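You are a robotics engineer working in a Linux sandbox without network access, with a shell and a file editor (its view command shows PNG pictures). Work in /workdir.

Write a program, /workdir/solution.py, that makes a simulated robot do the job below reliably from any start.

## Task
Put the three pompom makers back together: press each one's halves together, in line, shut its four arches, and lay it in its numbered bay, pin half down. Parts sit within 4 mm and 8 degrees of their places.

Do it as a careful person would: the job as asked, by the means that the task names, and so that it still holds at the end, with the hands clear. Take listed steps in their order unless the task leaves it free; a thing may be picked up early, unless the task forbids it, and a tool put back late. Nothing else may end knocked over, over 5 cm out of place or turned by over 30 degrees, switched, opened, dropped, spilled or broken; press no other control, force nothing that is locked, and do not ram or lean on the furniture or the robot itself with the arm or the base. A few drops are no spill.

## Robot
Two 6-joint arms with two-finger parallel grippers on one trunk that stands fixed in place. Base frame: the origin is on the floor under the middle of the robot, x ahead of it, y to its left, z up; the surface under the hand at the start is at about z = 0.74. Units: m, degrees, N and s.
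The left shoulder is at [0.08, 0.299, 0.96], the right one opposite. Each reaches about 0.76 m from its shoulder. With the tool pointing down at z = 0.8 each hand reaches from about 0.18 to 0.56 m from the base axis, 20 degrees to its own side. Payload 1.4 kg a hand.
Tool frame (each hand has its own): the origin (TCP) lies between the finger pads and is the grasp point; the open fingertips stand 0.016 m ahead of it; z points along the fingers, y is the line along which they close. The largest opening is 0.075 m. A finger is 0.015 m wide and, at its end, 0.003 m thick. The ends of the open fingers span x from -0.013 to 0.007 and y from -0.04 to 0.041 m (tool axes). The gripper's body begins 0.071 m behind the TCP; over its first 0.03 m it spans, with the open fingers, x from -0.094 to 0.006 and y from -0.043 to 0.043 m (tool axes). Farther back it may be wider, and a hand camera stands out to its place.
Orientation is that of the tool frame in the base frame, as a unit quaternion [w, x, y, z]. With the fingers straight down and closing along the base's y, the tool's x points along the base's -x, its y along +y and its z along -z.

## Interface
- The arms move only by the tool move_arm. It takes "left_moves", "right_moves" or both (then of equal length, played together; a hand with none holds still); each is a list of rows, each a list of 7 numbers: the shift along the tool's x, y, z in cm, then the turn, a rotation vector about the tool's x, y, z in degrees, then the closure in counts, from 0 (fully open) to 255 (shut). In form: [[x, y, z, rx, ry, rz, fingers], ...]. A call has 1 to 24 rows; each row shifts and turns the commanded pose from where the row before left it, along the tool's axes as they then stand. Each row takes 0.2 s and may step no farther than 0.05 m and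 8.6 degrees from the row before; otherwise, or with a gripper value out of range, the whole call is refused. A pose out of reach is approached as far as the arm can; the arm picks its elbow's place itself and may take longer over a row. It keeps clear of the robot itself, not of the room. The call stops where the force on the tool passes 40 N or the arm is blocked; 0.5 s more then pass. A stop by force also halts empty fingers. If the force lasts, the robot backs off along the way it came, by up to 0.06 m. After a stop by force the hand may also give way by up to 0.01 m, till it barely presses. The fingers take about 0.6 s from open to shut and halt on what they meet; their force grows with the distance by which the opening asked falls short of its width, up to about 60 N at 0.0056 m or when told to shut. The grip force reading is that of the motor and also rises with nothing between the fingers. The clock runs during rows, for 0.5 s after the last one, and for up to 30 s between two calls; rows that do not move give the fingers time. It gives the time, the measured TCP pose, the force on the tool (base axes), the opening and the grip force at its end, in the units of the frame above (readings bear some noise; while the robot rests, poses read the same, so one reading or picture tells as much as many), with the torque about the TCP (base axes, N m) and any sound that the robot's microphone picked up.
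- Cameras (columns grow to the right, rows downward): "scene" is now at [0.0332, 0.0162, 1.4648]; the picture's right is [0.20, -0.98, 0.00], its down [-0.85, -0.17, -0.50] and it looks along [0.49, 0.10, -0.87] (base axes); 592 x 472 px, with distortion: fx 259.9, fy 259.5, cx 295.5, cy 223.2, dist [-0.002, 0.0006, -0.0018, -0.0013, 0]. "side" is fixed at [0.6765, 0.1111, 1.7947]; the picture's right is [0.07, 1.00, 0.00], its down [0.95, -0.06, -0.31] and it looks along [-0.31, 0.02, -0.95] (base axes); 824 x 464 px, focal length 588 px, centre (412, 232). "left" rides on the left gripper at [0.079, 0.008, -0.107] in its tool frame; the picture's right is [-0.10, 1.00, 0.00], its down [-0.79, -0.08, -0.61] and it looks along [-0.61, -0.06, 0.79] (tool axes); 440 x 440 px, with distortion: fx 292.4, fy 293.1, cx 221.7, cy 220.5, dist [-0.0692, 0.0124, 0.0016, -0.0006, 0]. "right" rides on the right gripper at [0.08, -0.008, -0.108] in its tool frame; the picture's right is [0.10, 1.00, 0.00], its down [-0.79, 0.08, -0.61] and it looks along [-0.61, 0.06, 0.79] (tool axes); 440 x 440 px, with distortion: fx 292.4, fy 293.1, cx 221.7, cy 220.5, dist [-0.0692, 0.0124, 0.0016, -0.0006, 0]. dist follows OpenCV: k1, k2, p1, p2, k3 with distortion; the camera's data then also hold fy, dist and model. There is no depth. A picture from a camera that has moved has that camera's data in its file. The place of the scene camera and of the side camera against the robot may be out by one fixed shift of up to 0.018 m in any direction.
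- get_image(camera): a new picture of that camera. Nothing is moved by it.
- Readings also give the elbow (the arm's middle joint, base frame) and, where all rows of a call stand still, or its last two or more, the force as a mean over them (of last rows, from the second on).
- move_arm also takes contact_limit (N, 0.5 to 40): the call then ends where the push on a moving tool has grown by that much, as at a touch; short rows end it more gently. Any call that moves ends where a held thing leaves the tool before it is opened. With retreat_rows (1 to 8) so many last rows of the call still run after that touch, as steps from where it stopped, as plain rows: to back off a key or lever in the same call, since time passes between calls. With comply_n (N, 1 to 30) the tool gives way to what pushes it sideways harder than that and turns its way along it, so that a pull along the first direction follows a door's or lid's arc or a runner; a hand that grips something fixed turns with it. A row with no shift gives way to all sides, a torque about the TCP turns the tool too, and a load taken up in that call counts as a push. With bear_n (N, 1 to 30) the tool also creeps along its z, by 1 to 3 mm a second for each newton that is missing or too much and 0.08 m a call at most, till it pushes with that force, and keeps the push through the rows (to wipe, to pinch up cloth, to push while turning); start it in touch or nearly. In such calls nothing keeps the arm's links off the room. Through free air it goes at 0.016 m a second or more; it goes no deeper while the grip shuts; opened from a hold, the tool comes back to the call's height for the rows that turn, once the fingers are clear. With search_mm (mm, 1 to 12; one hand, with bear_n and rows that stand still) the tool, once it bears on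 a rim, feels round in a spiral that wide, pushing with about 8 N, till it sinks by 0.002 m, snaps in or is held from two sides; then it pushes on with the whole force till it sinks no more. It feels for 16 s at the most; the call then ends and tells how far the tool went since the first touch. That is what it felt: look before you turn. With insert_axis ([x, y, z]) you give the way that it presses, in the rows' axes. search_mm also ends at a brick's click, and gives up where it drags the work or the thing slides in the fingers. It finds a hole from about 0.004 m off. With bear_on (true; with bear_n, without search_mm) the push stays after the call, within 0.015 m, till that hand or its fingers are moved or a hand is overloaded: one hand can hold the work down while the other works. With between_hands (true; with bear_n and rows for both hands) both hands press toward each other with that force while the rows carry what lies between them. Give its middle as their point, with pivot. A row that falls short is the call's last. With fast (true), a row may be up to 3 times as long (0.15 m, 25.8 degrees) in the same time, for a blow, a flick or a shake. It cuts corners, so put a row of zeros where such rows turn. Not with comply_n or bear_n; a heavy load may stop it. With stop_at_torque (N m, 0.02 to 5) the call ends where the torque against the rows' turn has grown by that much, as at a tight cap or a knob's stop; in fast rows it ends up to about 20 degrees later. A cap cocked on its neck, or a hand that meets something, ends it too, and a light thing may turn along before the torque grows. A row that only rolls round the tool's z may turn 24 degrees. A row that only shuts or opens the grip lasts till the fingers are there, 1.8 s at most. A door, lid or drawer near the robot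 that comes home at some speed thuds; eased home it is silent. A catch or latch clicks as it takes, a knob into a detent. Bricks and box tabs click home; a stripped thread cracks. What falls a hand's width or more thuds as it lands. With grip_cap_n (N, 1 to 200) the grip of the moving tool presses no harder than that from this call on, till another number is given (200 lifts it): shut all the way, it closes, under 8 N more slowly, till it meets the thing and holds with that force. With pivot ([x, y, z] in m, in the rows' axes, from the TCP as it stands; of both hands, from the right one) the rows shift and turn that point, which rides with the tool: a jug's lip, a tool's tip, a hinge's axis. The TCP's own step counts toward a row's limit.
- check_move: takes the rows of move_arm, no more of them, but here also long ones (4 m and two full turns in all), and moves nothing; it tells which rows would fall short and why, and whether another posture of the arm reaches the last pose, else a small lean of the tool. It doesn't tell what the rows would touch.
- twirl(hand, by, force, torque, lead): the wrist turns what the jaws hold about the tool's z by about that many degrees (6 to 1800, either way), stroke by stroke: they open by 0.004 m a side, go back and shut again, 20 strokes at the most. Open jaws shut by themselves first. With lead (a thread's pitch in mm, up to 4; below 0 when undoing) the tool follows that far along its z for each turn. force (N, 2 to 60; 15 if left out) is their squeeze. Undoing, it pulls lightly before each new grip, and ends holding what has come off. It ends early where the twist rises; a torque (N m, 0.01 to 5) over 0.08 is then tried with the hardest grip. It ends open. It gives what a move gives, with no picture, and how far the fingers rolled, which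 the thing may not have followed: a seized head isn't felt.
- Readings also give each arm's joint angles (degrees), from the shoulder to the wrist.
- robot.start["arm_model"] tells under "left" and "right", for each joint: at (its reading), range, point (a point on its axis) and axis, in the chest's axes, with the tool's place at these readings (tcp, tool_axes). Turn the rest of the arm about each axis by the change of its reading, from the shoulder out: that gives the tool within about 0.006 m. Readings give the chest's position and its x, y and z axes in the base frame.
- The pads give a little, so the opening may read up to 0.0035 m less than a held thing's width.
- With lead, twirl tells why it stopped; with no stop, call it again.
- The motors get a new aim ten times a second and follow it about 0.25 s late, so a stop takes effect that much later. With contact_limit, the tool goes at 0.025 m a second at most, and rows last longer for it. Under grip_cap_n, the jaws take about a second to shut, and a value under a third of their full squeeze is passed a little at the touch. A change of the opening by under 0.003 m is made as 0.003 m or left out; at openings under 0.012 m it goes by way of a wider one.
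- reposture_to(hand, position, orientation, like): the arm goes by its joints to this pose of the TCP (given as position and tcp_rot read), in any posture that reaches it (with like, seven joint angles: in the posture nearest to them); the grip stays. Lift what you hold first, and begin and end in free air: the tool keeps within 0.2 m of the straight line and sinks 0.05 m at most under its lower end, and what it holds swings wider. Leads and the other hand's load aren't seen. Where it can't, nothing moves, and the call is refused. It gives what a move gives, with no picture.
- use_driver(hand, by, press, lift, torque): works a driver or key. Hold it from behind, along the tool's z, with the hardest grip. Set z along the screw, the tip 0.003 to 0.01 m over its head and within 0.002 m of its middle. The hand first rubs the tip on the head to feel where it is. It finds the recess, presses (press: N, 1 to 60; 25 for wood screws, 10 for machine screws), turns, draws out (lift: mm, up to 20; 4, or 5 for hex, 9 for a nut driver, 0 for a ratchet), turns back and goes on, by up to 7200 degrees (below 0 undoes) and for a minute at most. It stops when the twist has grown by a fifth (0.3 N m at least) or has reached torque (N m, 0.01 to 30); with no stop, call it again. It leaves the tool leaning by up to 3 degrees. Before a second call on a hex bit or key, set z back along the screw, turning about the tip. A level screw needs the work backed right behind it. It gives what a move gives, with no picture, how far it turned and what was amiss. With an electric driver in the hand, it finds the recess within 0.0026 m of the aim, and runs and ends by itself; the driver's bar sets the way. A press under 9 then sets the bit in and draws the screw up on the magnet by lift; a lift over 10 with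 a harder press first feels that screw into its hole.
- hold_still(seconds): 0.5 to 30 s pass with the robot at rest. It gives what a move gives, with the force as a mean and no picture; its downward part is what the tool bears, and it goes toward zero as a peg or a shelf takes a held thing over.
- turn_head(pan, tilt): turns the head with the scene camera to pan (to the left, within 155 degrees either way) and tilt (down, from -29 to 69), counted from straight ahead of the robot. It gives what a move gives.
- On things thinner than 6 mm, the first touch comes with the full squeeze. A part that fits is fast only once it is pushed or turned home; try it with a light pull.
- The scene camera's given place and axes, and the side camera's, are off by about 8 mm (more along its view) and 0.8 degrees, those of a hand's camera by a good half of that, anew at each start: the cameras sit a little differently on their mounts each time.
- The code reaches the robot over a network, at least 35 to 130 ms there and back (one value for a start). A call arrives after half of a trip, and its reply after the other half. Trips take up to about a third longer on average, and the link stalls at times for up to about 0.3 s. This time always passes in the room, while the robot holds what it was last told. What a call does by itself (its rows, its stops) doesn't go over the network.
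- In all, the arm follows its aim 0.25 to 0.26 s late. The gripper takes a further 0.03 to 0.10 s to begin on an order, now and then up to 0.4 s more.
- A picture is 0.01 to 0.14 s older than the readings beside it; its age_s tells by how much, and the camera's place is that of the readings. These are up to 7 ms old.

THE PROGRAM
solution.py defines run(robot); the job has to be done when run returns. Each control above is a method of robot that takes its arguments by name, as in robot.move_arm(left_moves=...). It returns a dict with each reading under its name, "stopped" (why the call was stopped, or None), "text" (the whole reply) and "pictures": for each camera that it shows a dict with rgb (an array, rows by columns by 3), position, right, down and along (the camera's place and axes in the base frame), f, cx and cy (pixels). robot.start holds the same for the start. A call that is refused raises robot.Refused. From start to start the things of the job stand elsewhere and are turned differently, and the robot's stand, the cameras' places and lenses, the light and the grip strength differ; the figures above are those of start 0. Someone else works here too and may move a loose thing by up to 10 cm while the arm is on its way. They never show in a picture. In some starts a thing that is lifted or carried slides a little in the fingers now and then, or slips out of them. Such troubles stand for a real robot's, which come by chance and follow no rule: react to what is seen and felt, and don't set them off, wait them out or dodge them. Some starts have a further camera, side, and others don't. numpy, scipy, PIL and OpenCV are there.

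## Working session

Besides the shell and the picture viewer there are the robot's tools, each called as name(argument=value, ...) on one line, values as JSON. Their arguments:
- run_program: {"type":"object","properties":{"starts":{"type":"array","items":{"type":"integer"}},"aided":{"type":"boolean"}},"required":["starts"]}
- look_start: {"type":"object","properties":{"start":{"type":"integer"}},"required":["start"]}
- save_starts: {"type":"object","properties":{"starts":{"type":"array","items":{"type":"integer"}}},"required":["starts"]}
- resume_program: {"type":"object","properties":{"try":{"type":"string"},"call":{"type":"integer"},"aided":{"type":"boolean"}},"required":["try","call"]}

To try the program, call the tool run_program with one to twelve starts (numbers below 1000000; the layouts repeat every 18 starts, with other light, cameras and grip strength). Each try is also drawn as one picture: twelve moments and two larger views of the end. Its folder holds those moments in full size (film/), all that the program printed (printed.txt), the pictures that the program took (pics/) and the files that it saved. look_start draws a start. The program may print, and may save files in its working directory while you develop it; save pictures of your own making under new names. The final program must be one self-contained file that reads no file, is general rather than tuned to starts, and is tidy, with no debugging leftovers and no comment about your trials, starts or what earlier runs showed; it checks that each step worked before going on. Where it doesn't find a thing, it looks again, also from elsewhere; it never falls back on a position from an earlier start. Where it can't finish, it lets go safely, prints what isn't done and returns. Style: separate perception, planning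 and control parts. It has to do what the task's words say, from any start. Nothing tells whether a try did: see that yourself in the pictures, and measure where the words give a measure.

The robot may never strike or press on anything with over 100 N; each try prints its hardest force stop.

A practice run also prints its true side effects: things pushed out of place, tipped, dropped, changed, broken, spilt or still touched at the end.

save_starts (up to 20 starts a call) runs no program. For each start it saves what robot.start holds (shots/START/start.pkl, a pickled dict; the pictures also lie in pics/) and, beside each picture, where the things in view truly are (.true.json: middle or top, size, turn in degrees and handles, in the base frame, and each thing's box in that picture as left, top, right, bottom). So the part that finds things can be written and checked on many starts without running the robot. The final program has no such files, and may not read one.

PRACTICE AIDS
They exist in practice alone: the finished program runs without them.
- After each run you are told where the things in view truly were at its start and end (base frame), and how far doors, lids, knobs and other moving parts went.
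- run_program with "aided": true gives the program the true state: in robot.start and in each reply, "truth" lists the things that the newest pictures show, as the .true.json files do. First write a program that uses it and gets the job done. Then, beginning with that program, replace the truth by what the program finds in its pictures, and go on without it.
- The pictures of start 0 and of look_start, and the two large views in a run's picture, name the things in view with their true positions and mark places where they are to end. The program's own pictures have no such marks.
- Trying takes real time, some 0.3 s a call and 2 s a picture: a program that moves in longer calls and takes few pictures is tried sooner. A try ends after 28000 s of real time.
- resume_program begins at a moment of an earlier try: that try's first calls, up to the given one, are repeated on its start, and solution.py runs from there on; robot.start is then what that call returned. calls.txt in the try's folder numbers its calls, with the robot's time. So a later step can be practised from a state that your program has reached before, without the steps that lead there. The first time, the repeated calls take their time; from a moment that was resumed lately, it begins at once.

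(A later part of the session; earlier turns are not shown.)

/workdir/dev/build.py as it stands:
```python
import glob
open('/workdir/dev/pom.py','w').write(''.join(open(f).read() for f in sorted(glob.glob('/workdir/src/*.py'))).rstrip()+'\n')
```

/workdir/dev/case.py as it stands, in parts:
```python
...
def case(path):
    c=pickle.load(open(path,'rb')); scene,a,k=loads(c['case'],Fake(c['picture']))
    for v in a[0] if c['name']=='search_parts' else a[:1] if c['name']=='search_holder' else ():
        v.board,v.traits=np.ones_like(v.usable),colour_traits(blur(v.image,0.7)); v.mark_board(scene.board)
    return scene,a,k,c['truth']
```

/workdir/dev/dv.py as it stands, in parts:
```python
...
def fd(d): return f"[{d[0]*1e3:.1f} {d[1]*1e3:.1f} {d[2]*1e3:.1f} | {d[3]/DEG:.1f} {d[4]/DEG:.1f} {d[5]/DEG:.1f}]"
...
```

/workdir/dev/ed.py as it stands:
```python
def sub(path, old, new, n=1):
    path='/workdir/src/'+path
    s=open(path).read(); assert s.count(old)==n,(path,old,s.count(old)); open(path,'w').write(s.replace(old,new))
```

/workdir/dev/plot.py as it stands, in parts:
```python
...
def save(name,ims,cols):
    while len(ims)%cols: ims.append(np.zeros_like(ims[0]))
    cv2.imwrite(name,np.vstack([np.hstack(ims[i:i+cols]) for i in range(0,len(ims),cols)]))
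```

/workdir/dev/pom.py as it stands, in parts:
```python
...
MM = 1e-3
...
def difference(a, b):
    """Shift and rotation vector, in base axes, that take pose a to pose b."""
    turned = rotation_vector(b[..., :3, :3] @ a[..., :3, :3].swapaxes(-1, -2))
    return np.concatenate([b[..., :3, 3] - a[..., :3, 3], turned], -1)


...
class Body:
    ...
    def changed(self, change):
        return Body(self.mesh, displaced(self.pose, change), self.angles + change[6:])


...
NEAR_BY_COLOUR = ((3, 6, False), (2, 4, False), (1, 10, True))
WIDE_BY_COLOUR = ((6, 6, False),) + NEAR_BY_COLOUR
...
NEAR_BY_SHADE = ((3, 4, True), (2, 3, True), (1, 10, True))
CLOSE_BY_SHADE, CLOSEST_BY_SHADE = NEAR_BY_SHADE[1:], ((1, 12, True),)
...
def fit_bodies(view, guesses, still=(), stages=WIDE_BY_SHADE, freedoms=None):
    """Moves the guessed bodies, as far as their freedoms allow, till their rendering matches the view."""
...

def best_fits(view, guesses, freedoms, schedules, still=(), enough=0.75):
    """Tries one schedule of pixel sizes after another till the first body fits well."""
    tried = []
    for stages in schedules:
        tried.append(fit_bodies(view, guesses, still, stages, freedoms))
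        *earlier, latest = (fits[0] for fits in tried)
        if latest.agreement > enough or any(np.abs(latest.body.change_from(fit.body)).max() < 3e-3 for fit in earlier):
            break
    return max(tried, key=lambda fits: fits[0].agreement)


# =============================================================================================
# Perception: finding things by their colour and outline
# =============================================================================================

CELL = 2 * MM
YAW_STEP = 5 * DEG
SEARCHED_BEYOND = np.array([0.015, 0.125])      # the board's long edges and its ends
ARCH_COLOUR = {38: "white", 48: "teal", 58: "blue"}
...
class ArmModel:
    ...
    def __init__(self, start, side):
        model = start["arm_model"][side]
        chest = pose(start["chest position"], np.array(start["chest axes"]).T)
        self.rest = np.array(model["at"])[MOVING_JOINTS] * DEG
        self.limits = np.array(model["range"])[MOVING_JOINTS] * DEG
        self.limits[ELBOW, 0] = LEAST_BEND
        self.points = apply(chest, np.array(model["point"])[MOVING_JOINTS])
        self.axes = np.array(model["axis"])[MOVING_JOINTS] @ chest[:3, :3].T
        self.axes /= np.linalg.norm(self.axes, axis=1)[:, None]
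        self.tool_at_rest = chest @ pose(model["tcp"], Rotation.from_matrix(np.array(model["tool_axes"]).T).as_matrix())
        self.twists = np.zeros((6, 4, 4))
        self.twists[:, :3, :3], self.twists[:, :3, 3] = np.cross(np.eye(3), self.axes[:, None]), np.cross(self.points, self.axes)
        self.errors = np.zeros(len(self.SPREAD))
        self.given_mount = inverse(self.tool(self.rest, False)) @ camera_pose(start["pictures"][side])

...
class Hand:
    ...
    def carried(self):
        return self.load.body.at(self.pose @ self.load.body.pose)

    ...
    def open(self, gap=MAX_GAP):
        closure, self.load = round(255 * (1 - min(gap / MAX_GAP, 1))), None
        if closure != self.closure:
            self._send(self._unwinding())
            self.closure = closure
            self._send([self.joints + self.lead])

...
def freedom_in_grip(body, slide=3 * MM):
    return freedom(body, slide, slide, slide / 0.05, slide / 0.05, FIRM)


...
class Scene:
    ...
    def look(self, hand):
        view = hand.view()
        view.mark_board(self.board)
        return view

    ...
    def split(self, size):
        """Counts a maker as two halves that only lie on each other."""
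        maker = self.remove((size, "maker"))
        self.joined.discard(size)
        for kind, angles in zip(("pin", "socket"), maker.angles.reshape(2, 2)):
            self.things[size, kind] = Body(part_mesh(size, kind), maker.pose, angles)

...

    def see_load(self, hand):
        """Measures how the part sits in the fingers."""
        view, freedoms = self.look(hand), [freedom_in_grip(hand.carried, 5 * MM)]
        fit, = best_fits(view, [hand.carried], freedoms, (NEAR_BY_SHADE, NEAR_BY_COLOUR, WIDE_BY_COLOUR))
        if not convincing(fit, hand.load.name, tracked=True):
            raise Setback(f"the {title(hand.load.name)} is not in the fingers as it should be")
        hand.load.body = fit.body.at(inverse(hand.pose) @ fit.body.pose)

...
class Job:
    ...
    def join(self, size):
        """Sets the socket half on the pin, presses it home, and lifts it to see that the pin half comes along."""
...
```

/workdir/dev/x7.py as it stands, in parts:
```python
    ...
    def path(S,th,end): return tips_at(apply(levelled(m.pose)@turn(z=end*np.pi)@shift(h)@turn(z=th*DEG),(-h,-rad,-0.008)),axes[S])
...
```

```bash
cd /workdir; grep -n "m38\|over" runs/058_start1112/log.txt | cut -c1-230 | head -40; ls dev; cat runs/057_start1112/pics/250_left.json
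```

```text
32:#63 t=123  over (1.7s) [[0.84, 0.8], [0.85, 0.8], [0.84, 0.8]] rel [0.9 0.3 17.4 | -0.3 -0.5 0.4] true [ 1.  1. 19.  1.]
33:#68 t=128  over (2.2s) [[0.86, 0.83], [0.87, 0.83], [0.86, 0.83]] rel [-1.7 0.2 13.4 | -0.2 0.3 0.6] true [-1.67  1.   14.    0.  ]
34:#72 t=131  over (2.7s) [[0.86, 0.82], [0.86, 0.82], [0.86, 0.82]] rel [-0.5 -1.0 13.1 | -0.5 -0.3 0.6] true [-0.33 -0.67 14.    1.  ]
35:#75 t=135  over (1.9s) [[0.84, 0.82], [0.83, 0.81], [0.84, 0.82]] rel [0.3 0.3 13.4 | -0.3 -0.4 0.6] true [ 0.33  1.   14.    1.  ]
40:#81 t=144  load r m38 (2.0s) 0.79[0.2 0.4 0.1 | 1.8 -0.7 -0.2] gap 26.9 err [-1.76  4.34 -0.02] 1 tt1
41:#89 t=155  locate r m38 (1.8s) 0.85[0.4 1.2 0.6 | 0.4 1.1 -0.1] -> (434.6,-11.8,16.2 yaw 124.8 tilt 0.6) [167. 171. 166. 171.] lm1 chi 1.0/0.0 err [-5.4   5.22  0.15] 2 tt0
44:#93 t=169  locate r m38 (1.2s) 0.77[3.7 -0.6 0.5 | -0.3 -1.2 -0.4] -> (436.5,-12.1,16.3 yaw -55.8 tilt 0.3) [171. 166. 172. 165.] lm1 chi 0.4/0.0 err [-3.47  4.92  0.28] 1 tt0
46:#97 t=182  locate l m38 (1.0s) 0.80[-4.0 -1.0 2.2 | 0.1 -0.3 -0.0] -> (433.0,-13.1,17.2 yaw -55.7 tilt 0.4) [171. 168. 171. 166.] lm2 chi 0.9/0.4 err [-7.03  3.9   1.18] 1 tt0
49:#122 t=232  locate r m38 (2.0s) 0.75[-1.2 -1.2 1.0 | 0.1 -0.2 1.4] ; 0.73[-1.7 -1.6 1.1 | -0.2 0.6 2.2] ; 0.75[-1.2 -1.2 1.0 | 0.1 -0.2 1.4] -> (434.3,-14.1,17.1 yaw -54.4 tilt 0.2) [-1. -1. -1.  0.] lm1 chi 0.5/0.0 err [-5.06 
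51:#122 t=232 PINCH m38 (0.0s) right cost 0.0 pitch 0 head -15 (434.3,-14.1,17.1 yaw -54.4 tilt 0.2)
52:#126 t=241  locate r m38 (1.1s) 0.77[-1.7 2.2 -2.0 | -2.4 -1.1 0.6] -> (432.6,-11.7,15.4 yaw -53.9 tilt 2.6) [ 0. -1.  0. -1.] lm2 chi 1.8/0.7 err [-6.72  5.34 -0.63] 2 tt0
53:#128 t=244  locate r m38 (1.4s) 0.74[-0.8 0.2 -1.1 | 1.3 0.6 -0.2] ; 0.74[-0.8 0.2 -1.1 | 1.2 0.5 -0.1] -> (432.0,-11.5,14.8 yaw -53.9 tilt 1.1) [ 0. -2.  0. -1.] lm3 chi 1.1/0.5 err [-7.28  5.55 -1.25] 2 tt0
55:#137 t=256 ROUTE m38 (1.9s) left cost 2.2 pitch 35 head -15 True (432.0,-11.5,14.8 yaw -53.9 tilt 1.1) -> (622.8,95.7,30.4 yaw -0.4 tilt 0.0)
56:#142 t=272  locate l m38 (1.0s) 0.75[-1.6 -2.4 3.7 | 0.9 -0.5 0.5] -> (428.5,-13.4,17.3 yaw -53.4 tilt 0.8) [ 0. -1. -0. -0.] lm1 chi 0.9/0.0 err [-9.18  4.22  1.31] 2 tt0
57:#144 t=274  locate l m38 (1.8s) 0.74[-0.3 0.6 -0.3 | 0.4 1.1 -1.2] ; 0.64[-0.5 0.1 -0.5 | -0.2 0.9 0.9] ; 0.74[-0.3 0.6 -0.3 | 0.4 1.1 -1.2] -> (428.3,-13.0,16.8 yaw -54.5 tilt 0.5) [ 0. -1.  0. -1.] lm2 chi 0.6/0.3 err [-9.37 
59:#154 t=286  load l m38 (2.0s) 0.68[0.6 1.2 -0.2 | 0.5 0.7 0.8] ; 0.54[-2.2 2.8 3.1 | -2.4 1.8 -4.4] ; 0.53[-2.2 2.8 3.1 | -2.4 1.8 -4.5] gap 38.2 err [-9.32  5.82  2.49] -1 tt1
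61:#159 t=296  over (4.8s) [[0.79, 0.8], [0.79, 0.8], [0.79, 0.8]] rel [-0.4 1.8 24.0 | 0.5 0.1 0.5] true bay [-0.    2.33 23.  ] 0 tt1
62:#164 t=303  over (4.7s) [[0.78, 0.78], [0.77, 0.78], [0.78, 0.78]] rel [-1.4 1.2 18.0 | 0.0 -0.1 0.2] true bay [-1.  1. 17.] 0 tt1
63:#167 t=309  over (4.6s) [[0.78, 0.77], [0.78, 0.77], [0.78, 0.77]] rel [0.2 -0.7 18.7 | -0.4 0.0 -0.0] true bay [-0.  0. 18.] 0 tt1
65:#173 t=321  locate l m38 (2.0s) 0.76[2.4 0.2 3.2 | 0.8 0.4 0.4] 0.79[-0.0 -1.4 0.6 | 0.2 -0.2 -0.0] -> (632.9,100.9,24.8 yaw 1.7 tilt 0.7) [-1. -0. -0. -0.] -- err [-7.09 10.86  0.79] 2 tt0
77:#191 t=357     m38 (631.3,101.1,24.2 yaw 2.3 tilt 0.3) [-0. -0.  0.  0.] -- err [-8.74 11.14  0.15] 2 tt0
93:#237 t=438  over (3.2s) [[0.83, 0.69], [0.83, 0.7], [0.81, 0.7]] rel [-1.1 5.0 18.7 | 0.6 -0.5 -0.2] true [-1.  5. 18.  0.]
94:#241 t=443  over (3.6s) [[0.8, 0.7], [0.8, 0.7], [0.79, 0.69]] rel [0.6 -1.3 12.6 | -1.1 -1.0 -0.3] true [ 0.   -0.67 13.    0.  ]
95:#246 t=449  over (3.6s) [[0.85, 0.71], [0.85, 0.71], [0.84, 0.71]] rel [-0.7 -1.2 12.7 | -1.1 -0.5 -0.3] true [-1.67  0.   13.    0.  ]
96:#251 t=455  over (3.4s) [[0.84, 0.69], [0.84, 0.69], [0.83, 0.7]] rel [1.1 0.7 14.4 | -0.9 -0.9 -0.4] true [ 0.33  1.67 14.    0.  ]
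97:#256 t=461  over (3.5s) [[0.8, 0.68], [0.53, 0.66], [0.8, 0.69]] rel [3.9 3.6 13.0 | -1.1 -0.7 -0.9] true [ 3.33  4.   13.   -1.  ]
98:#261 t=468  over (3.8s) [[0.82, 0.69], [0.66, 0.68], [0.82, 0.7]] rel [1.3 1.4 15.7 | -1.4 0.1 -0.8] true [ 1.33  3.   16.   -1.  ]
99:#266 t=474  over (3.6s) [[0.69, 0.68], [0.63, 0.68], [0.8, 0.69]] rel [0.8 0.3 13.0 | -2.1 0.5 -0.8] true [ 0.33  1.67 13.   -1.  ]
125:#351 t=634  over (5.4s) [[0.84, 0.78], [0.67, 0.78], [0.84, 0.76]] rel [1.9 -3.5 30.2 | -0.8 -0.1 -0.7] true bay [ 2.   -2.33 30.  ] 0 tt1
126:#353 t=640  over (5.3s) [[0.79, 0.79], [0.79, 0.8], [0.79, 0.79]] rel [-2.3 1.8 18.3 | 0.4 0.5 -0.1] true bay [-1.  3. 17.] 0 tt0
127:#358 t=648  over (5.6s) [[0.82, 0.76], [0.82, 0.77], [0.82, 0.77]] rel [1.9 -1.4 22.2 | -0.3 -0.4 -0.4] true bay [ 3. -1. 22.] 0 tt1
128:#363 t=656  over (5.6s) [[0.81, 0.76], [0.7, 0.77], [0.81, 0.76]] rel [-0.1 0.1 20.0 | 0.1 -0.1 -0.3] true bay [ 1.  1. 19.] 0 tt0
140:#387 t=704     m38 (631.6,101.8,24.3 yaw 3.0 tilt 1.0) [-1. -0. -0.  0.] -- err [-8.37 11.82  0.33] 3 tt0
162:#434 t=802     m38 (632.9,101.2,24.1 yaw 2.0 tilt 0.9) [ 0. -1. -0.  1.] -- err [-7.13 11.25  0.12] 2 tt0
179:#473 t=864  over (3.8s) [[0.8, 0.72], [0.8, 0.73], [0.8, 0.72]] rel [-0.8 5.4 19.6 | -0.2 -0.5 -0.2] true [-1.67  5.67 20.    0.  ]
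180:#476 t=869  over (3.6s) [[0.83, 0.78], [0.83, 0.78], [0.83, 0.78]] rel [-0.0 -1.0 13.3 | -1.4 -1.2 0.0] true [-0.33 -0.33 14.    0.  ]
181:#479 t=873  over (3.3s) [[0.83, 0.77], [0.83, 0.78], [0.83, 0.78]] rel [0.1 -0.6 13.2 | -1.2 -1.2 0.0] true [-0.33  0.   14.    0.  ]
207:#561 t=1019  over (4.7s) [[0.86, 0.72], [0.79, 0.71], [0.86, 0.72]] rel [4.5 -0.8 25.2 | -0.2 -0.6 -0.5] true bay [ 5.    0.33 24.  ] -2 tt1
208:#566 t=1026  over (4.8s) [[0.84, 0.73], [0.65, 0.73], [0.84, 0.73]] rel [-2.7 -1.2 16.3 | -0.3 0.6 -0.2] true bay [-2.    0.33 15.  ] -2 tt0
209:#571 t=1033  over (4.9s) [[0.85, 0.72], [0.7, 0.71], [0.85, 0.72]] rel [2.2 0.9 20.9 | 0.1 -0.4 -0.4] true bay [ 3.  2. 20.] -2 tt1
__pycache__
b1.py
b1r.py
base.py
build.py
calib.py
calib2.py
cam.py
case.py
cl.py
dry.py
dv.py
e1.py
e10.py
e11.py
e12.py
e13.py
e14.py
e17.py
e19.py
e2.py
e20.py
e21.py
e3.py
e4.py
e5.py
e6.py
e7.py
e8.py
e9.py
ed.py
fing.py
fing2.py
full.py
hold.py
kin.py
lg.sh
mont.py
plot.py
pom.py
pv.py
records.pkl
refine.py
reinit.py
shape.py
sheet.py
sm.sh
t1.py
t10.py
t11.py
t12.py
t13.py
t14.py
t15.py
t16.py
t17.py
t18.py
t19.py
t2.py
t2.sh
t20.py
t21.py
t22.py
t23.py
t24.py
t25.py
t26.py
t27.py
t28.py
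t29.py
t30.py
t31.py
t32.py
t5.py
t6.py
t7.py
t8.py
t9.py
tr.py
vis.py
wrapper.py
x1.py
x10.py
x11.py
x12.py
x13.py
x14.py
x2.py
x3.py
x4.py
x5.py
x6.py
x7.py
x8.py
x9.py
x_jit.py
{"position": [0.3855, 0.0966, 0.8562], "right": [0.9617, 0.2631, 0.0773], "down": [-0.0221, -0.2064, 0.9783], "along": [0.2734, -0.9425, -0.1927], "f": 292.4, "cx": 221.7, "cy": 220.5, "fy": 293.1, "dist": [-0.0692, 0.0124, 0.0016, -0.0006, 0], "model": "radial", "age_s": 0.093}
```

```bash
cd /workdir; cat dev/case.py; cat dev/dv.py | head -80; grep -n "^class HandView" -A40 solution.py | cut -c1-160; grep -n "    def take" -A32 solution.py | cut -c1-160
```

```text
import sys; sys.path.insert(0,'/workdir/dev')
from dv import *
import glob
class Fake:
    def __init__(s,pic): s.pic=pic
    def get_image(s,camera): return s.pic
def case(path):
    c=pickle.load(open(path,'rb')); scene,a,k=loads(c['case'],Fake(c['picture']))
    for v in a[0] if c['name']=='search_parts' else a[:1] if c['name']=='search_holder' else ():
        v.board,v.traits=np.ones_like(v.usable),colour_traits(blur(v.image,0.7)); v.mark_board(scene.board)
    return scene,a,k,c['truth']
"""Development helpers (not part of the solution)."""
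import os,sys,pickle,time
os.environ.setdefault('OMP_NUM_THREADS','1'); os.environ.setdefault('OPENBLAS_NUM_THREADS','1')
import numpy as np, cv2
import pom
from pom import *
np.set_printoptions(precision=2, suppress=True, linewidth=170)
class Rec:
    def __init__(s,robot,verbose=False):
        s._r=robot; s.start=robot.start; s.Refused=robot.Refused; s.n=0; s.last=robot.start; s.truth={}; s.f=open('calls_full.txt','w'); s.note(robot.start)
    def note(s,rep):
        if isinstance(rep,dict):
            for t in rep.get('truth',None) or []:
                k=t['name']+(str(int(round(t['size'][0]*1000-31))) if 'half' in t['name'] else '')
                s.truth[k]=t
    def __getattr__(s,name):
        f=getattr(s._r,name)
        def call(**kw):
            rep=f(**kw); s.n+=1; s.note(rep)
            if name!='get_image': s.last=rep
            else: s.picture=rep
            o={k:(len(v) if k.endswith('moves') else v) for k,v in kw.items()}
            txt=rep.get('text','')
            s.f.write(f"#{s.n} {name} {o} stopped={rep.get('stopped')}\n   {txt if name!='get_image' else ''}\n"); s.f.flush()
            if rep.get('stopped'): print('  !! call',s.n,'stopped:',rep['stopped'])
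            return rep
        return call
def fmt(p):
    return f"({p[0,3]*1e3:.1f},{p[1,3]*1e3:.1f},{(p[2,3]-BOARD_TOP)*1e3:.1f} yaw {yaw_of(p)/DEG:.1f} tilt {min(tilt_of(p),np.pi-tilt_of(p))/DEG:.1f})"
def fd(d): return f"[{d[0]*1e3:.1f} {d[1]*1e3:.1f} {d[2]*1e3:.1f} | {d[3]/DEG:.1f} {d[4]/DEG:.1f} {d[5]/DEG:.1f}]"
def overlay(view,bodies,name):
    im=view.image.copy()*(0.6+0.4*view.usable[...,None]); im=cv2.resize(im,None,fx=2,fy=2,interpolation=cv2.INTER_CUBIC).clip(0,255)
    faces=np.concatenate([b.faces() for b in bodies]); lab=np.concatenate([b.mesh.link+10*i+1 for i,b in enumerate(bodies)])
    px,dep=view.project(faces); ok=dep.min(1)>0.02
    ids,_=rasterise((px[ok]+0.5)*2-0.5,dep[ok],im.shape[1],im.shape[0]); L=np.r_[lab[ok],0][ids]
    e=(L!=np.roll(L,1,0))|(L!=np.roll(L,1,1)); im[e]=0.4*im[e]+0.6*np.array((255,255,0))
    cv2.imwrite(name,np.uint8(im)[::-1,::-1,::-1])
MESHES={id(part_mesh(z,k)):(z,k) for z in SIZES for k in ('pin','socket','maker')}; MESHES[id(holder_mesh())]=HOLDER
def _img(a,scale): return np.float32(a)/scale
class _P(pickle.Pickler):
    def persistent_id(s,o): return 'robot' if isinstance(o,Rec) else MESHES.get(id(o))
    def reducer_override(s,o):
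        if isinstance(o,np.ndarray) and o.dtype==np.float32 and o.size>100000: return _img,(np.uint8(o+0.5),1)
        return NotImplemented
def dumps(o):
    import io; f=io.BytesIO(); _P(f).dump(o); return f.getvalue()
def loads(b,rec):
    import io
    class U(pickle.Unpickler):
        def persistent_load(s,i): return rec if i=='robot' else holder_mesh() if i==HOLDER else part_mesh(*i)
    return U(io.BytesIO(b)).load()
def load_state(path,rec):
    n,state=loads(open(path,'rb').read(),rec); rec.n=n
    return state
COL={38:'white',48:'teal',58:'blue'}
def true_half(tr,size,kind):
    lv='lower' if kind=='pin' else 'upper'; t=tr[f'{kind} half{size}']
    pv=[tr[f'{COL[size]} {w} {lv} arch']['pivot'] for w in ('first','second')]
    c=np.mean([t['centre'][:2],pv[0][:2],pv[1][:2]],0); z=t['centre'][2]+(0.003 if kind=='pin' else -0.008)
    return np.r_[c,z],t['yaw']
def true_rel(tr,size):
    a,ya=true_half(tr,size,'pin'); b,yb=true_half(tr,size,'socket')
    return np.r_[(b-a)*1e3,(yb-ya+90)%180-90]
1179:class HandView(View):
1180-    """A picture of a hand's camera, with the hand's own body and the other hand left out."""
1181-
1182-    def __init__(self, hand, picture):
1183-        super().__init__(picture, hand.arm.camera(hand.joints))
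1184-        self.arm, self.joints, self.gap = hand.arm, hand.joints, hand.gap
1185-        self.hide(apply(hand.pose, OWN_GRIPPER))
1186-        for hull in finger_hulls(hand.gap):
1187-            self.hide(apply(hand.pose, hull), self.clear_of_fingers)
1188-        for hull in (*finger_hulls(hand.partner.gap), *BODY_HULLS):
1189-            self.hide(apply(hand.partner.pose, hull))
1190-        self.follow_calibration()
1191-
1192-    def follow_calibration(self):
1193-        self.camera = self.arm.camera(self.joints)
1194-        self.fingers = [Body(finger_mesh(self.gap), self.arm.tool(self.joints))]
1195-
1196-
1197-@dataclass
1198-class Load:
1199-    """A part in the fingers: its body in the tool frame, its width, and a pose of the tool at which it can be put down."""
1200-    name: tuple
1201-    body: Body
1202-    width: float
1203-    rest: np.ndarray
1204-
1205-
1206-class Hand:
1207-    """Brings the tool to true poses in spite of soft joints and friction."""
1208-
1209-    FRICTION = np.array([0.27, 0.7, 0.43, 0.4, 0.33, 0.42]) * DEG       # how far each joint trails its command
1210-    STIFFNESS = np.array([80, 80, 80, 10, 10, 10])                      # N m per radian
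1211-    STILL = 0.05 * DEG
1212-    NUDGING = [2, 3, 4]                                                 # joints with short levers
1213-
1214-    def __init__(self, robot, side):
1215-        self.robot, self.side, self.sign = robot, side, SIDES[side]
1216-        self.arm = ArmModel(robot.start, side)
1217-        self.joints, self.lead = self.arm.rest, np.zeros(6)             # the command is joints + lead
1218-        self.closure, self.heard, self.load, self.partner = 0, "", None, None
1219-        self.home = shift(0.23, 0.46 * self.sign, 0.95) @ tool_down(0.6 * self.sign)
2028:    def take(self, name, transfer):
2029-        """Grips a part under the camera's eye and lifts it."""
2030-        hand, hold, place = transfer.hand, transfer.hold, self.approach(name, transfer)
2031-        grip = place @ transfer.grip
2032-        hand.move(grip, step=4 * MM)
2033-        hand.nudge(grip, 1.2 * MM)
2034-        hand.shut(hold.force)
2035-        if abs(hand.gap - hold.width) > GRIPPED_WITHIN:
2036-            raise Setback(f"the grip on the {title(name)} failed")
2037-        hand.load = Load(name, self.scene.remove(name).at(inverse(hand.pose) @ place), hand.gap, hand.pose)
2038-        hand.move(raised(hand.pose, (transfer.path[0] - place)[2, 3]), step=0.01)
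2039-        self.scene.see_load(hand)
2040-
2041-    def approach(self, name, transfer):
2042-        """Measures a part from afar and from close by, brings the fingers just short of their grip, and gives its place."""
2043-        hand = transfer.hand
2044-        hand.partner.park()
2045-        hand.open()
2046-        hand.go(self.things[name].pose @ transfer.grip @ FAR_LOOK)
2047-        hand.move(settled(self.scene.locate(hand, name, 0.03).pose) @ transfer.grip @ NEAR_LOOK, step=0.015)
2048-        place = settled(self.scene.locate(hand, name).pose)
2049-        hand.open(transfer.hold.opening)
2050-        hand.move(place @ transfer.grip @ JUST_SHORT, step=0.01)
2051-        hand.nudge(place @ transfer.grip @ JUST_SHORT, slack=2)
2052-        return place
2053-
2054-    def release(self, hand, spread=15 * MM):
2055-        """Lets go of the load where it is, spreading the fingers by this much, and draws the hand back."""
2056-        self.things[hand.load.name] = hand.carried
2057-        hand.move(hand.pose, touching=True)
2058-        hand.open(hand.gap + spread)
2059-        hand.rise(0.05)
2060-        hand.open()
```

View /workdir/runs/058_start1112/o154.jpg

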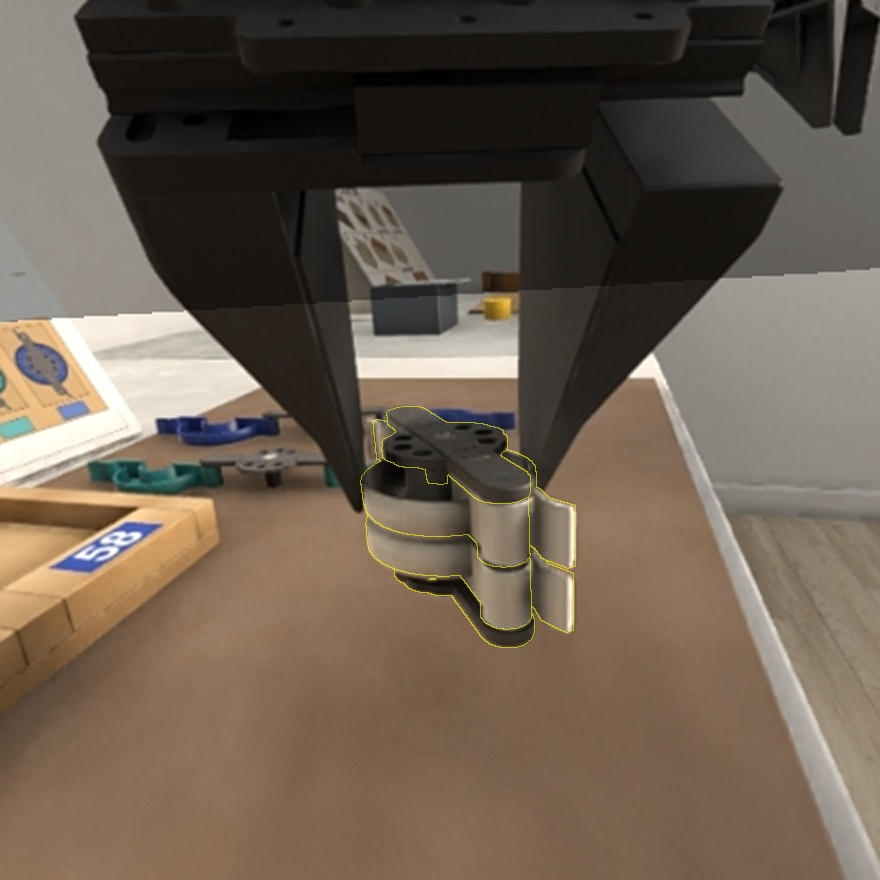

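```bash
cd /workdir; cat > dev/t33.py <<'E'
from case import *
from PIL import Image
rng=np.random.default_rng(0)
S=dict(ns=NEAR_BY_SHADE,nc=NEAR_BY_COLOUR,cs=CLOSE_BY_SHADE,cc=CLOSEST_BY_SHADE)
for pic in (None,'181_left','250_left'):
    scene,(hand,),k,tr=case('runs/058_start1112/c154_see_load.pkl')
    view=scene.look(hand)
    if pic:
        p=hand.robot.pic['pictures']['left']; p['rgb']=np.array(Image.open(f'runs/057_start1112/pics/{pic}.png').convert('RGB')); view=scene.look(hand)
    for t in range(5):
        g=hand.carried.changed(np.r_[rng.normal(0,1e-3,3),rng.normal(0,0.017,3),np.zeros(4)]*(t>0))
        out=[]
        for n,s in S.items():
            f,=fit_bodies(view,[g],(),s,[freedom_in_grip(g,5*MM)]); out.append(f'{n} {f.agreement:.2f}{fd(difference(hand.carried.pose,f.body.pose))}')
        print(pic,*out)
E
python dev/t33.py
```

```text
None ns 0.68[0.6 1.2 -0.2 | 0.5 0.7 0.8] nc 0.54[-2.2 2.8 3.1 | -2.4 1.8 -4.4] cs 0.67[0.6 1.1 -0.3 | 0.5 0.6 0.9] cc 0.67[0.6 1.1 -0.3 | 0.5 0.5 0.9]
None ns 0.53[0.5 0.1 -0.9 | -1.6 4.0 -2.1] nc 0.53[-2.2 2.9 3.2 | -2.5 1.8 -4.5] cs 0.59[0.4 1.2 -0.3 | -0.1 2.1 -0.5] cc 0.68[0.5 1.3 -0.2 | 0.5 0.9 0.6]
None ns 0.56[0.7 0.8 -0.4 | 0.4 0.1 2.4] nc 0.53[-2.2 2.9 3.2 | -2.5 1.7 -4.5] cs 0.57[0.6 1.3 -0.2 | 0.2 -0.1 3.5] cc 0.40[0.3 -2.9 -2.5 | -0.5 -1.2 2.9]
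None ns 0.68[0.6 1.2 -0.3 | 0.5 0.7 0.8] nc 0.53[-2.2 2.9 3.2 | -2.5 1.8 -4.5] cs 0.68[0.6 1.1 -0.3 | 0.5 0.6 0.8] cc 0.68[0.6 1.1 -0.3 | 0.5 0.5 0.9]
None ns 0.68[0.5 1.3 -0.2 | 0.4 0.8 0.6] nc 0.54[-2.1 2.8 3.0 | -2.3 1.8 -4.4] cs 0.68[0.6 1.2 -0.2 | 0.5 0.8 0.7] cc 0.68[0.6 1.2 -0.3 | 0.5 0.7 0.8]
181_left ns 0.67[0.3 2.5 -0.1 | 0.9 0.3 -0.8] nc 0.65[0.3 2.2 -0.1 | 1.0 -0.2 -0.7] cs 0.67[0.3 2.4 -0.1 | 0.9 0.2 -0.7] cc 0.66[0.3 2.3 -0.1 | 0.9 0.1 -0.5]
181_left ns 0.67[0.3 2.4 -0.1 | 0.9 0.3 -0.8] nc 0.65[0.3 2.2 -0.1 | 1.0 -0.2 -0.7] cs 0.55[0.3 2.3 -0.1 | 0.7 -0.2 0.9] cc 0.44[1.6 -5.6 -1.6 | -5.0 1.1 3.7]
181_left ns 0.67[0.3 2.5 -0.1 | 0.9 0.3 -0.8] nc 0.65[0.3 2.2 -0.1 | 1.0 -0.2 -0.7] cs 0.67[0.3 2.4 -0.1 | 0.9 0.2 -0.7] cc 0.67[0.3 2.4 -0.1 | 0.9 0.1 -0.6]
181_left ns 0.62[0.3 2.4 -0.1 | 0.8 0.6 -1.2] nc 0.65[0.3 2.2 -0.1 | 1.0 -0.2 -0.7] cs 0.67[0.3 2.5 -0.1 | 0.9 0.3 -0.8] cc 0.67[0.3 2.5 -0.1 | 0.9 0.3 -0.8]
181_left ns 0.67[0.3 2.4 -0.1 | 0.9 0.3 -0.8] nc 0.65[0.3 2.2 -0.1 | 1.0 -0.2 -0.7] cs 0.66[0.3 2.3 -0.1 | 0.9 0.0 -0.4] cc 0.43[-0.8 2.5 0.9 | -0.9 0.8 -0.2]
250_left ns 0.64[0.5 1.8 1.1 | 1.4 0.8 -0.7] nc 0.45[0.8 1.2 4.6 | -4.5 -0.1 0.0] cs 0.64[0.6 1.7 1.0 | 1.4 0.4 -0.2] cc 0.62[0.6 1.7 1.1 | 1.4 0.1 0.4]
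250_left ns 0.49[1.4 0.0 0.6 | -3.8 5.9 -2.9] nc 0.62[0.7 1.6 1.0 | 1.5 0.1 0.3] cs 0.59[0.6 1.8 1.0 | 0.7 2.0 -1.4] cc 0.56[1.6 -0.8 0.1 | -2.0 -1.0 1.3]
250_left ns 0.59[0.5 1.8 1.1 | 1.3 1.2 -1.1] nc 0.45[3.5 -2.0 3.4 | -5.3 -0.8 4.9] cs 0.64[0.6 1.6 1.0 | 1.5 0.3 -0.0] cc 0.64[0.6 1.6 1.0 | 1.4 0.3 -0.2]
250_left ns 0.51[0.8 0.6 0.4 | -0.6 3.9 -2.7] nc 0.62[0.7 1.6 1.0 | 1.5 0.1 0.3] cs 0.64[0.5 1.8 1.1 | 1.4 0.8 -0.7] cc 0.57[1.6 -1.0 -0.1 | -2.2 -1.2 1.4]
250_left ns 0.54[0.6 1.5 1.1 | 0.8 -0.6 2.8] nc 0.44[1.3 0.2 4.2 | -4.7 -0.1 0.7] cs 0.54[0.6 1.5 1.1 | 1.0 -0.3 2.3] cc 0.51[0.6 1.0 0.9 | 0.4 -0.5 3.2]
```

```bash
cd /workdir; cat > dev/t33.py <<'E'
from case import *
from PIL import Image
rng=np.random.default_rng(0)
for pic in (None,'250_left'):
    scene,(hand,),k,tr=case('runs/058_start1112/c154_see_load.pkl')
    view=scene.look(hand)
    if pic:
        p=hand.robot.pic['pictures']['left']; p['rgb']=np.array(Image.open(f'runs/057_start1112/pics/{pic}.png').convert('RGB')); view=scene.look(hand)
    for t in range(10):
        g=hand.carried.changed(np.r_[rng.normal(0,1e-3,3),rng.normal(0,0.017,3),np.zeros(4)]*(t>0)*1.3)
        fr=[freedom_in_grip(g,5*MM)]
        f,=best_fits(view,[g],fr,(NEAR_BY_SHADE, NEAR_BY_COLOUR, WIDE_BY_COLOUR)); out=[f'{f.agreement:.2f}{fd(difference(hand.carried.pose,f.body.pose))}']
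        for _ in range(2):
            f,=fit_bodies(view,[f.body],(),CLOSEST_BY_SHADE,fr); out.append(f'{f.agreement:.2f}{fd(difference(hand.carried.pose,f.body.pose))}')
        f,=fit_bodies(view,[g],(),((2,4,True),(1,25,True)),fr); out.append(f'long {f.agreement:.2f}')
        f,=fit_bodies(view,[g],(),((3,6,True),(2,8,True),(1,20,True)),fr); out.append(f'long3 {f.agreement:.2f}')
        print(pic,*out)
E
python dev/t33.py
```

```text
None 0.68[0.6 1.2 -0.2 | 0.5 0.7 0.8] 0.68[0.6 1.1 -0.3 | 0.5 0.7 0.8] 0.68[0.6 1.1 -0.3 | 0.4 0.7 0.8] long 0.68 long3 0.68
None 0.54[-2.1 2.8 2.9 | -2.2 1.9 -4.4] 0.54[-1.8 3.8 2.6 | -0.9 2.4 -3.4] 0.66[0.6 1.0 -0.2 | 0.8 0.4 0.7] long 0.68 long3 0.60
None 0.59[0.8 0.7 -0.4 | 0.4 0.2 2.0] 0.68[0.6 1.2 -0.2 | 0.6 0.5 1.1] 0.68[0.6 1.2 -0.2 | 0.5 0.6 1.0] long 0.58 long3 0.68
None 0.68[0.6 1.2 -0.3 | 0.5 0.7 0.7] 0.68[0.6 1.1 -0.3 | 0.5 0.7 0.8] 0.68[0.6 1.1 -0.3 | 0.4 0.7 0.8] long 0.68 long3 0.68
None 0.60[0.5 1.3 -0.2 | 0.2 1.7 -0.2] 0.68[0.6 1.2 -0.3 | 0.4 0.8 0.6] 0.68[0.6 1.1 -0.3 | 0.4 0.8 0.6] long 0.68 long3 0.68
None 0.66[0.7 0.9 -0.3 | 0.5 0.4 1.1] 0.68[0.6 1.2 -0.2 | 0.5 0.6 0.9] 0.69[0.6 1.1 -0.3 | 0.4 0.7 0.8] long 0.68 long3 0.68
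None 0.59[0.8 0.7 -0.4 | 0.4 0.2 2.1] 0.68[0.6 1.2 -0.2 | 0.6 0.5 1.1] 0.68[0.6 1.2 -0.2 | 0.5 0.6 1.0] long 0.68 long3 0.68
None 0.68[0.6 1.2 -0.2 | 0.5 0.8 0.7] 0.68[0.6 1.1 -0.3 | 0.5 0.7 0.8] 0.68[0.6 1.1 -0.3 | 0.4 0.7 0.8] long 0.68 long3 0.68
None 0.54[-2.1 2.8 3.0 | -2.3 1.9 -4.4] 0.54[-1.8 3.8 2.6 | -0.9 2.3 -3.4] 0.66[0.6 1.0 -0.2 | 0.8 0.3 0.7] long 0.68 long3 0.59
None 0.67[0.6 1.0 -0.3 | 0.5 0.5 1.0] 0.68[0.6 1.1 -0.3 | 0.5 0.6 0.9] 0.68[0.6 1.1 -0.3 | 0.4 0.7 0.8] long 0.67 long3 0.67
250_left 0.64[0.5 1.8 1.1 | 1.4 0.8 -0.7] 0.65[0.5 1.8 1.0 | 1.4 0.8 -0.6] 0.65[0.6 1.7 1.0 | 1.3 0.8 -0.6] long 0.64 long3 0.60
250_left 0.48[1.3 0.5 0.9 | -4.2 6.4 -3.1] 0.51[1.0 0.5 0.4 | -0.8 3.9 -2.5] 0.59[0.4 1.9 1.1 | 1.4 1.1 -1.0] long 0.60 long3 0.51
250_left 0.63[0.5 2.0 1.1 | 1.3 1.0 -0.8] 0.65[0.5 1.7 1.0 | 1.3 0.8 -0.7] 0.65[0.6 1.7 1.0 | 1.3 0.8 -0.6] long 0.64 long3 0.51
250_left 0.49[1.2 0.4 0.6 | -2.8 5.3 -2.8] 0.59[0.4 1.8 1.0 | 0.9 2.1 -1.8] 0.65[0.5 1.8 1.0 | 1.4 0.7 -0.6] long 0.64 long3 0.51
250_left 0.54[0.6 1.5 1.1 | 0.9 -0.6 2.7] 0.54[0.6 1.5 1.1 | 0.9 -0.5 2.8] 0.55[0.5 1.7 1.1 | 0.9 -0.5 2.7] long 0.54 long3 0.54
250_left 0.62[0.7 1.6 1.0 | 1.5 0.1 0.3] 0.65[0.6 1.7 1.0 | 1.4 0.5 -0.2] 0.65[0.6 1.7 1.0 | 1.4 0.7 -0.4] long 0.54 long3 0.64
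250_left 0.65[0.6 1.8 1.1 | 1.4 0.6 -0.4] 0.65[0.5 1.7 1.0 | 1.4 0.7 -0.5] 0.65[0.6 1.7 1.0 | 1.3 0.7 -0.5] long 0.64 long3 0.52
250_left 0.54[0.6 1.6 1.1 | 1.1 -0.4 2.1] 0.55[0.6 1.7 1.1 | 1.2 -0.4 2.2] 0.55[0.6 1.7 1.1 | 1.1 -0.5 2.2] long 0.54 long3 0.65
250_left 0.62[0.7 1.6 1.0 | 1.4 0.1 0.3] 0.65[0.6 1.7 1.0 | 1.4 0.5 -0.2] 0.65[0.6 1.7 1.0 | 1.4 0.7 -0.4] long 0.53 long3 0.65
250_left 0.64[0.5 2.0 1.1 | 1.4 0.9 -0.7] 0.65[0.5 1.7 1.0 | 1.3 0.8 -0.7] 0.65[0.5 1.7 1.0 | 1.3 0.8 -0.6] long 0.64 long3 0.52
```

```bash
cd /workdir; python - <<'E'
import sys; sys.path.insert(0,'dev')
from ed import sub
import glob
f=[p for p in glob.glob('src/*.py') if 'def see_load' in open(p).read()][0].split('/')[1]
g=[p for p in glob.glob('src/*.py') if 'def best_fits' in open(p).read()][0].split('/')[1]
sub(f,'''        fit, = best_fits(view, [hand.carried], freedoms, (NEAR_BY_SHADE, NEAR_BY_COLOUR, WIDE_BY_COLOUR))
''','''        fit, = best_fits(view, [hand.carried], freedoms, (NEAR_BY_SHADE, NEAR_BY_COLOUR, WIDE_BY_COLOUR))
        fit = polished(view, fit, freedoms)
''')
sub(g,'''    return max(tried, key=lambda fits: fits[0].agreement)
''','''    return max(tried, key=lambda fits: fits[0].agreement)


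def polished(view, fit, freedoms, enough=0.67):
    """Goes on with a doubtful fit in the finest pixels, since it settles slowly against a busy background."""
    tried = [fit]
    while tried[-1].agreement < enough and len(tried) < 4:
        tried += fit_bodies(view, [tried[-1].body], (), CLOSEST_BY_SHADE, freedoms)
    return max(tried, key=lambda fit: fit.agreement)
''')
E
python dev/build.py; cat > dev/t34.py <<'E'
from case import *
import re
rows=[]
for f in glob.glob('runs/0[3-5]*/log.txt'):
    for l in open(f):
        m=re.match(r'#(\d+) t=\d+  load (\w) (\w+) (FAILED )?\([\d.]+s\) (.*) gap',l)
        if m:
            ag=[float(x) for x in re.findall(r'(?:^|; )(-?\d\.\d\d)',m[5])]
            if ag and max(ag)<0.67: rows.append((max(ag),m[3],f.split('/')[1],int(m[1])))
def go(r):
    p=f'runs/{r[2]}/c{r[3]:03d}_see_load.pkl'
    try:
        scene,(hand,),k,tr=case(p)
        view=scene.look(hand); fr=[freedom_in_grip(hand.carried,5*MM)]
        f,=best_fits(view,[hand.carried],fr,(NEAR_BY_SHADE, NEAR_BY_COLOUR, WIDE_BY_COLOUR)); g=polished(view,f,fr)
        return r,f'{f.agreement:.2f}{fd(difference(hand.carried.pose,f.body.pose))} -> {g.agreement:.2f}{fd(difference(hand.carried.pose,g.body.pose))}'
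    except Exception as e: return r,repr(e)[:80]
from multiprocessing import Pool
with Pool(4) as P:
    for r in P.map(go,sorted(rows)): print(*r)
E
python dev/t34.py
```

```text
(0.29, 'p38', '042_start174', 158) 0.29[2.5 0.2 0.1 | 0.7 -1.4 -0.4] -> 0.29[2.5 0.2 0.1 | 0.7 -1.4 -0.4]
(0.33, 'm48', '054_start1103', 620) 0.33[1.3 9.5 -5.8 | 3.2 -8.0 1.5] -> 0.34[1.8 10.8 -7.6 | 1.8 -10.1 0.7]
(0.5, 'p38', '041_start174', 146) 0.50[0.8 0.3 -0.2 | 1.6 -0.7 -0.1] -> 0.50[0.8 0.3 -0.3 | 1.6 -0.7 -0.0]
(0.51, 'p38', '042_start174', 200) 0.51[0.9 0.5 0.8 | 0.1 -2.3 -0.5] -> 0.51[0.9 0.5 0.8 | 0.1 -2.3 -0.5]
(0.55, 'm38', '034_start162', 272) 0.55[-4.6 -7.1 -5.0 | -2.4 3.7 1.4] -> 0.60[-3.4 -5.5 -3.7 | -1.1 1.5 0.6]
(0.57, 'p38', '040_start167', 40) FileNotFoundError(2, 'No such file or directory')
(0.59, 'm48', '054_start1103', 664) 0.59[0.1 2.5 3.3 | 9.6 -40.3 0.8] -> 0.74[-0.3 -1.8 6.9 | 6.8 -38.9 2.6]
(0.59, 'p38', '041_start167', 101) 0.59[0.1 -0.2 0.7 | -1.8 1.3 -0.4] -> 0.59[0.1 -0.1 0.7 | -1.9 1.3 -0.3]
(0.6, 'p38', '041_start167', 40) FileNotFoundError(2, 'No such file or directory')
(0.6, 's38', '037_start156', 57) 0.60[0.5 1.8 -1.1 | 1.5 -0.7 0.1] -> 0.60[0.5 1.8 -1.1 | 1.5 -0.7 0.1]
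(0.61, 'p38', '042_start167', 38) FileNotFoundError(2, 'No such file or directory')
(0.61, 's38', '038_start122', 61) 0.61[-1.1 3.7 -1.1 | 1.7 -3.1 0.4] -> 0.67[-1.1 2.8 -0.2 | 1.2 -2.7 0.6]
(0.62, 'm38', '038_start158', 180) 0.62[0.5 1.2 0.9 | 0.4 -1.1 1.7] -> 0.64[0.5 1.3 0.9 | 0.5 -1.0 1.7]
(0.62, 'p38', '042_start167', 100) 0.62[0.2 -0.6 1.0 | 0.1 0.1 -1.0] -> 0.64[0.1 -0.8 1.1 | 0.7 -0.3 -1.3]
(0.63, 'm38', '038_start122', 148) 0.63[0.7 1.8 0.9 | 0.8 -1.6 1.2] -> 0.63[0.7 1.9 0.9 | 0.8 -1.6 1.2]
(0.63, 'm38', '046_start1041', 175) 0.63[-0.7 1.9 0.2 | 1.3 0.8 -2.0] -> 0.65[-0.6 1.5 0.3 | 0.9 0.3 -0.9]
(0.63, 's38', '040_start174', 61) FileNotFoundError(2, 'No such file or directory')
(0.63, 's38', '041_start174', 62) FileNotFoundError(2, 'No such file or directory')
(0.64, 'm38', '054_start1103', 184) 0.64[-0.4 -1.1 0.2 | 1.9 -4.3 2.2] -> 0.65[-0.2 -1.0 0.4 | 2.0 -4.4 2.3]
(0.64, 'm38', '054_start1103', 186) 0.64[-0.0 0.1 -0.1 | 0.0 0.1 0.2] -> 0.65[0.1 0.1 0.0 | 0.0 0.0 0.3]
(0.64, 'm58', '030_start149', 536) 0.64[-0.2 0.0 0.2 | 0.4 0.6 -1.8] -> 0.70[-0.2 -0.1 0.1 | -0.2 -0.1 -2.3]
(0.64, 's38', '040_start174', 63) FileNotFoundError(2, 'No such file or directory')
(0.64, 's38', '042_start174', 60) FileNotFoundError(2, 'No such file or directory')
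(0.64, 's38', '046_start1020', 64) 0.64[0.6 1.0 0.7 | -0.0 -0.8 0.1] -> 0.66[0.4 0.9 1.0 | -0.0 -0.4 0.2]
(0.65, 'm38', '037_start159', 141) 0.65[-1.0 -0.0 0.1 | 0.1 -0.3 -0.6] -> 0.67[-1.0 0.1 0.1 | 0.1 -0.2 -0.6]
(0.65, 'm38', '037_start159', 245) 0.65[1.5 0.1 0.5 | -0.2 1.1 -1.9] -> 0.66[1.5 0.2 0.5 | -0.2 1.2 -2.1]
(0.65, 'm38', '046_start1041', 286) 0.65[-0.3 0.4 0.2 | 0.2 -0.0 -0.7] -> 0.66[-0.3 0.5 0.2 | 0.2 0.0 -0.8]
(0.65, 'm38', '058_start1113', 147) 0.65[0.4 0.2 0.6 | 0.1 -0.1 -0.8] -> 0.66[0.5 -0.1 0.6 | -0.0 -0.1 -0.7]
(0.66, 'm38', '035_start107', 178) 0.66[1.4 -0.5 -0.4 | -0.1 0.5 0.0] -> 0.66[1.4 -0.5 -0.4 | -0.1 0.5 0.0]
```

```bash
cd /workdir; cat > dev/seq.py <<'E'
import sys, glob, os, json
for run in sys.argv[1:]:
    calls=[l.split() for l in open(f'runs/{run}/calls.txt')]
    gets=[int(c[0]) for c in calls if c[3]=='get_image']
    pics=sorted([p for p in glob.glob(f'runs/{run}/pics/*.png') if not os.path.basename(p).startswith('000')])
    out=[]
    for g,p in zip(gets,pics):
        z=json.load(open(p[:-3]+'json'))['position'][2]
        s=os.path.basename(p)[4]
        out.append(f'{g}{s.upper() if z>0.985 else s}')
    print(run,' '.join(out))
E
python dev/seq.py 057_start1113 057_start1115 057_start1116
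```

```text
057_start1113 1L 2R 4S 7L 9L 11L 13L 16R 18R 20R 22R 25l 27l 36l 38l 45l 49r 51r 62r 65r 67r 70r 75r 76r 84r 87r 91l 117r 120r 122r 134l 136l 143L 145L 147L 149L 152R 154R 156R 158R 162r 164r 175l 177l 183l 185l 188l 193l 198l 204l 206L 208L 210L 212L 216R 218R 220R 222R 225l 227l 235l 237l 244l 248r 250r 256r 258r 260r 265r 270r 275r 276r 284r 288r 292l 320r 324r 326r 335r 337r 344r 346r 349r 354r 359r 364r 370r 372R 374R 376R 378R 382L 384L 386L 388L 391l 393l 403l 405l 412l 416r 418r 423L 425L 427L 429L 432R 434R 436R 438R 441r 443r 449r 451r 453r 456r 461r 462r 470r 474r 478l 506r 510r 512r 521r 523r 530r 532r 535r 540r 546r 548R 550R 552R 554R 558L 560L 562L 564L
057_start1115 1L 2R 4S 7L 9L 11L 13L 15R 17R 19R 21R 25r 27r 33r 35r 42r 45r 47r 53r 55r 62r 66r 68r 74r 77r 79r 84r 89r 90r 98r 102r 106l 132r 136r 138r 147r 149r 157r 159r 172L 174L 176L 178L 180R 182R 184R 186R 190r 192r 203r 205r 213r 215r 218r 223r 229r 231R 233R 235R 237R 240L 242L 244L 246L 249l 251l 262l 264l 271l 275r 277r 288r 290r 292r 297r 299r 304r 305r 313r 317r 321l 347r 351r 353r 362r 364r 372r 374r 377r 381r 387r 389R 391R 393R 395R 399L 401L 403L 405L 408l 410l 420l 422l 429l 434r 436r 443r 445r 447r 452r 453r 461r 464r 468l 495r 499r 501r 508r 510r 518r 520r 523r 528r 533r 539r 541R 543R 545R 547R 551L 553L 555L 557L
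057_start1116 2L 5R 7S 9L 11L 13L 15L 18R 20R 22R 24R 27r 29r 35r 37r 44r 48l 50l 54L 56L 58L 60L 63R 65R 67R 69R 72l 74l 80l 82l 89l 93R 95r 101r 103r 105r 110r 116r 117r 119r 124r 129r 130r 138r 142r 146l 171r 175R 177r 191l 193l 207l 209l 212l 217l 223l 225L 227L 229L 231L 235R 237R 239R 241R 244l 246l 252l 254l 261l 266r 268r 276r 278r 280r 285r 287r 292r 293r 301r 305r 309l 334r 338R 340r 353l 355l 362l 364l 367l 371l 377l 379L 381L 383L 385L 389R 391R 393R 395R 398l 400l 411l 413l 420l 425r 427r 435r 437r 439r 444r 449r 454r 455r 463r 466r 470l 496r 498r 501l 513r 515r 518l 533r 537r 539r 549l 551l 557l 559l 562l 567l 570l 572l 577l 583l 585L 587L 589L 591L 594R 596R 598R 600R
```

```bash
cd /workdir; cat > dev/sheet2.py <<'E'
import sys, glob, os
from PIL import Image, ImageDraw
sel=[]
for a in sys.argv[1:]:
    run,ns=a.split(':')
    calls=[l.split() for l in open(f'runs/{run}/calls.txt')]
    gets=[int(c[0]) for c in calls if c[3]=='get_image']
    pics=sorted([p for p in glob.glob(f'runs/{run}/pics/*.png') if not os.path.basename(p).startswith('000')])
    sel+=[(f'{run} {n}',pics[gets.index(int(n))]) for n in ns.split(',')]
W=4; S=330
im=Image.new('RGB',(S*W,S*((len(sel)+W-1)//W)))
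for i,(g,p) in enumerate(sel):
    t=Image.open(p).convert('RGB').resize((S,S)); ImageDraw.Draw(t).text((4,4),g,fill=(255,255,0))
    im.paste(t,(S*(i%W),S*(i//W)))
im.save('tmp/sheet.png')
E
python dev/sheet2.py 057_start1113:134,136,416,418 057_start1115:157,159,172,205 057_start1116:44,48,50,54
```

```text
(no output)
```

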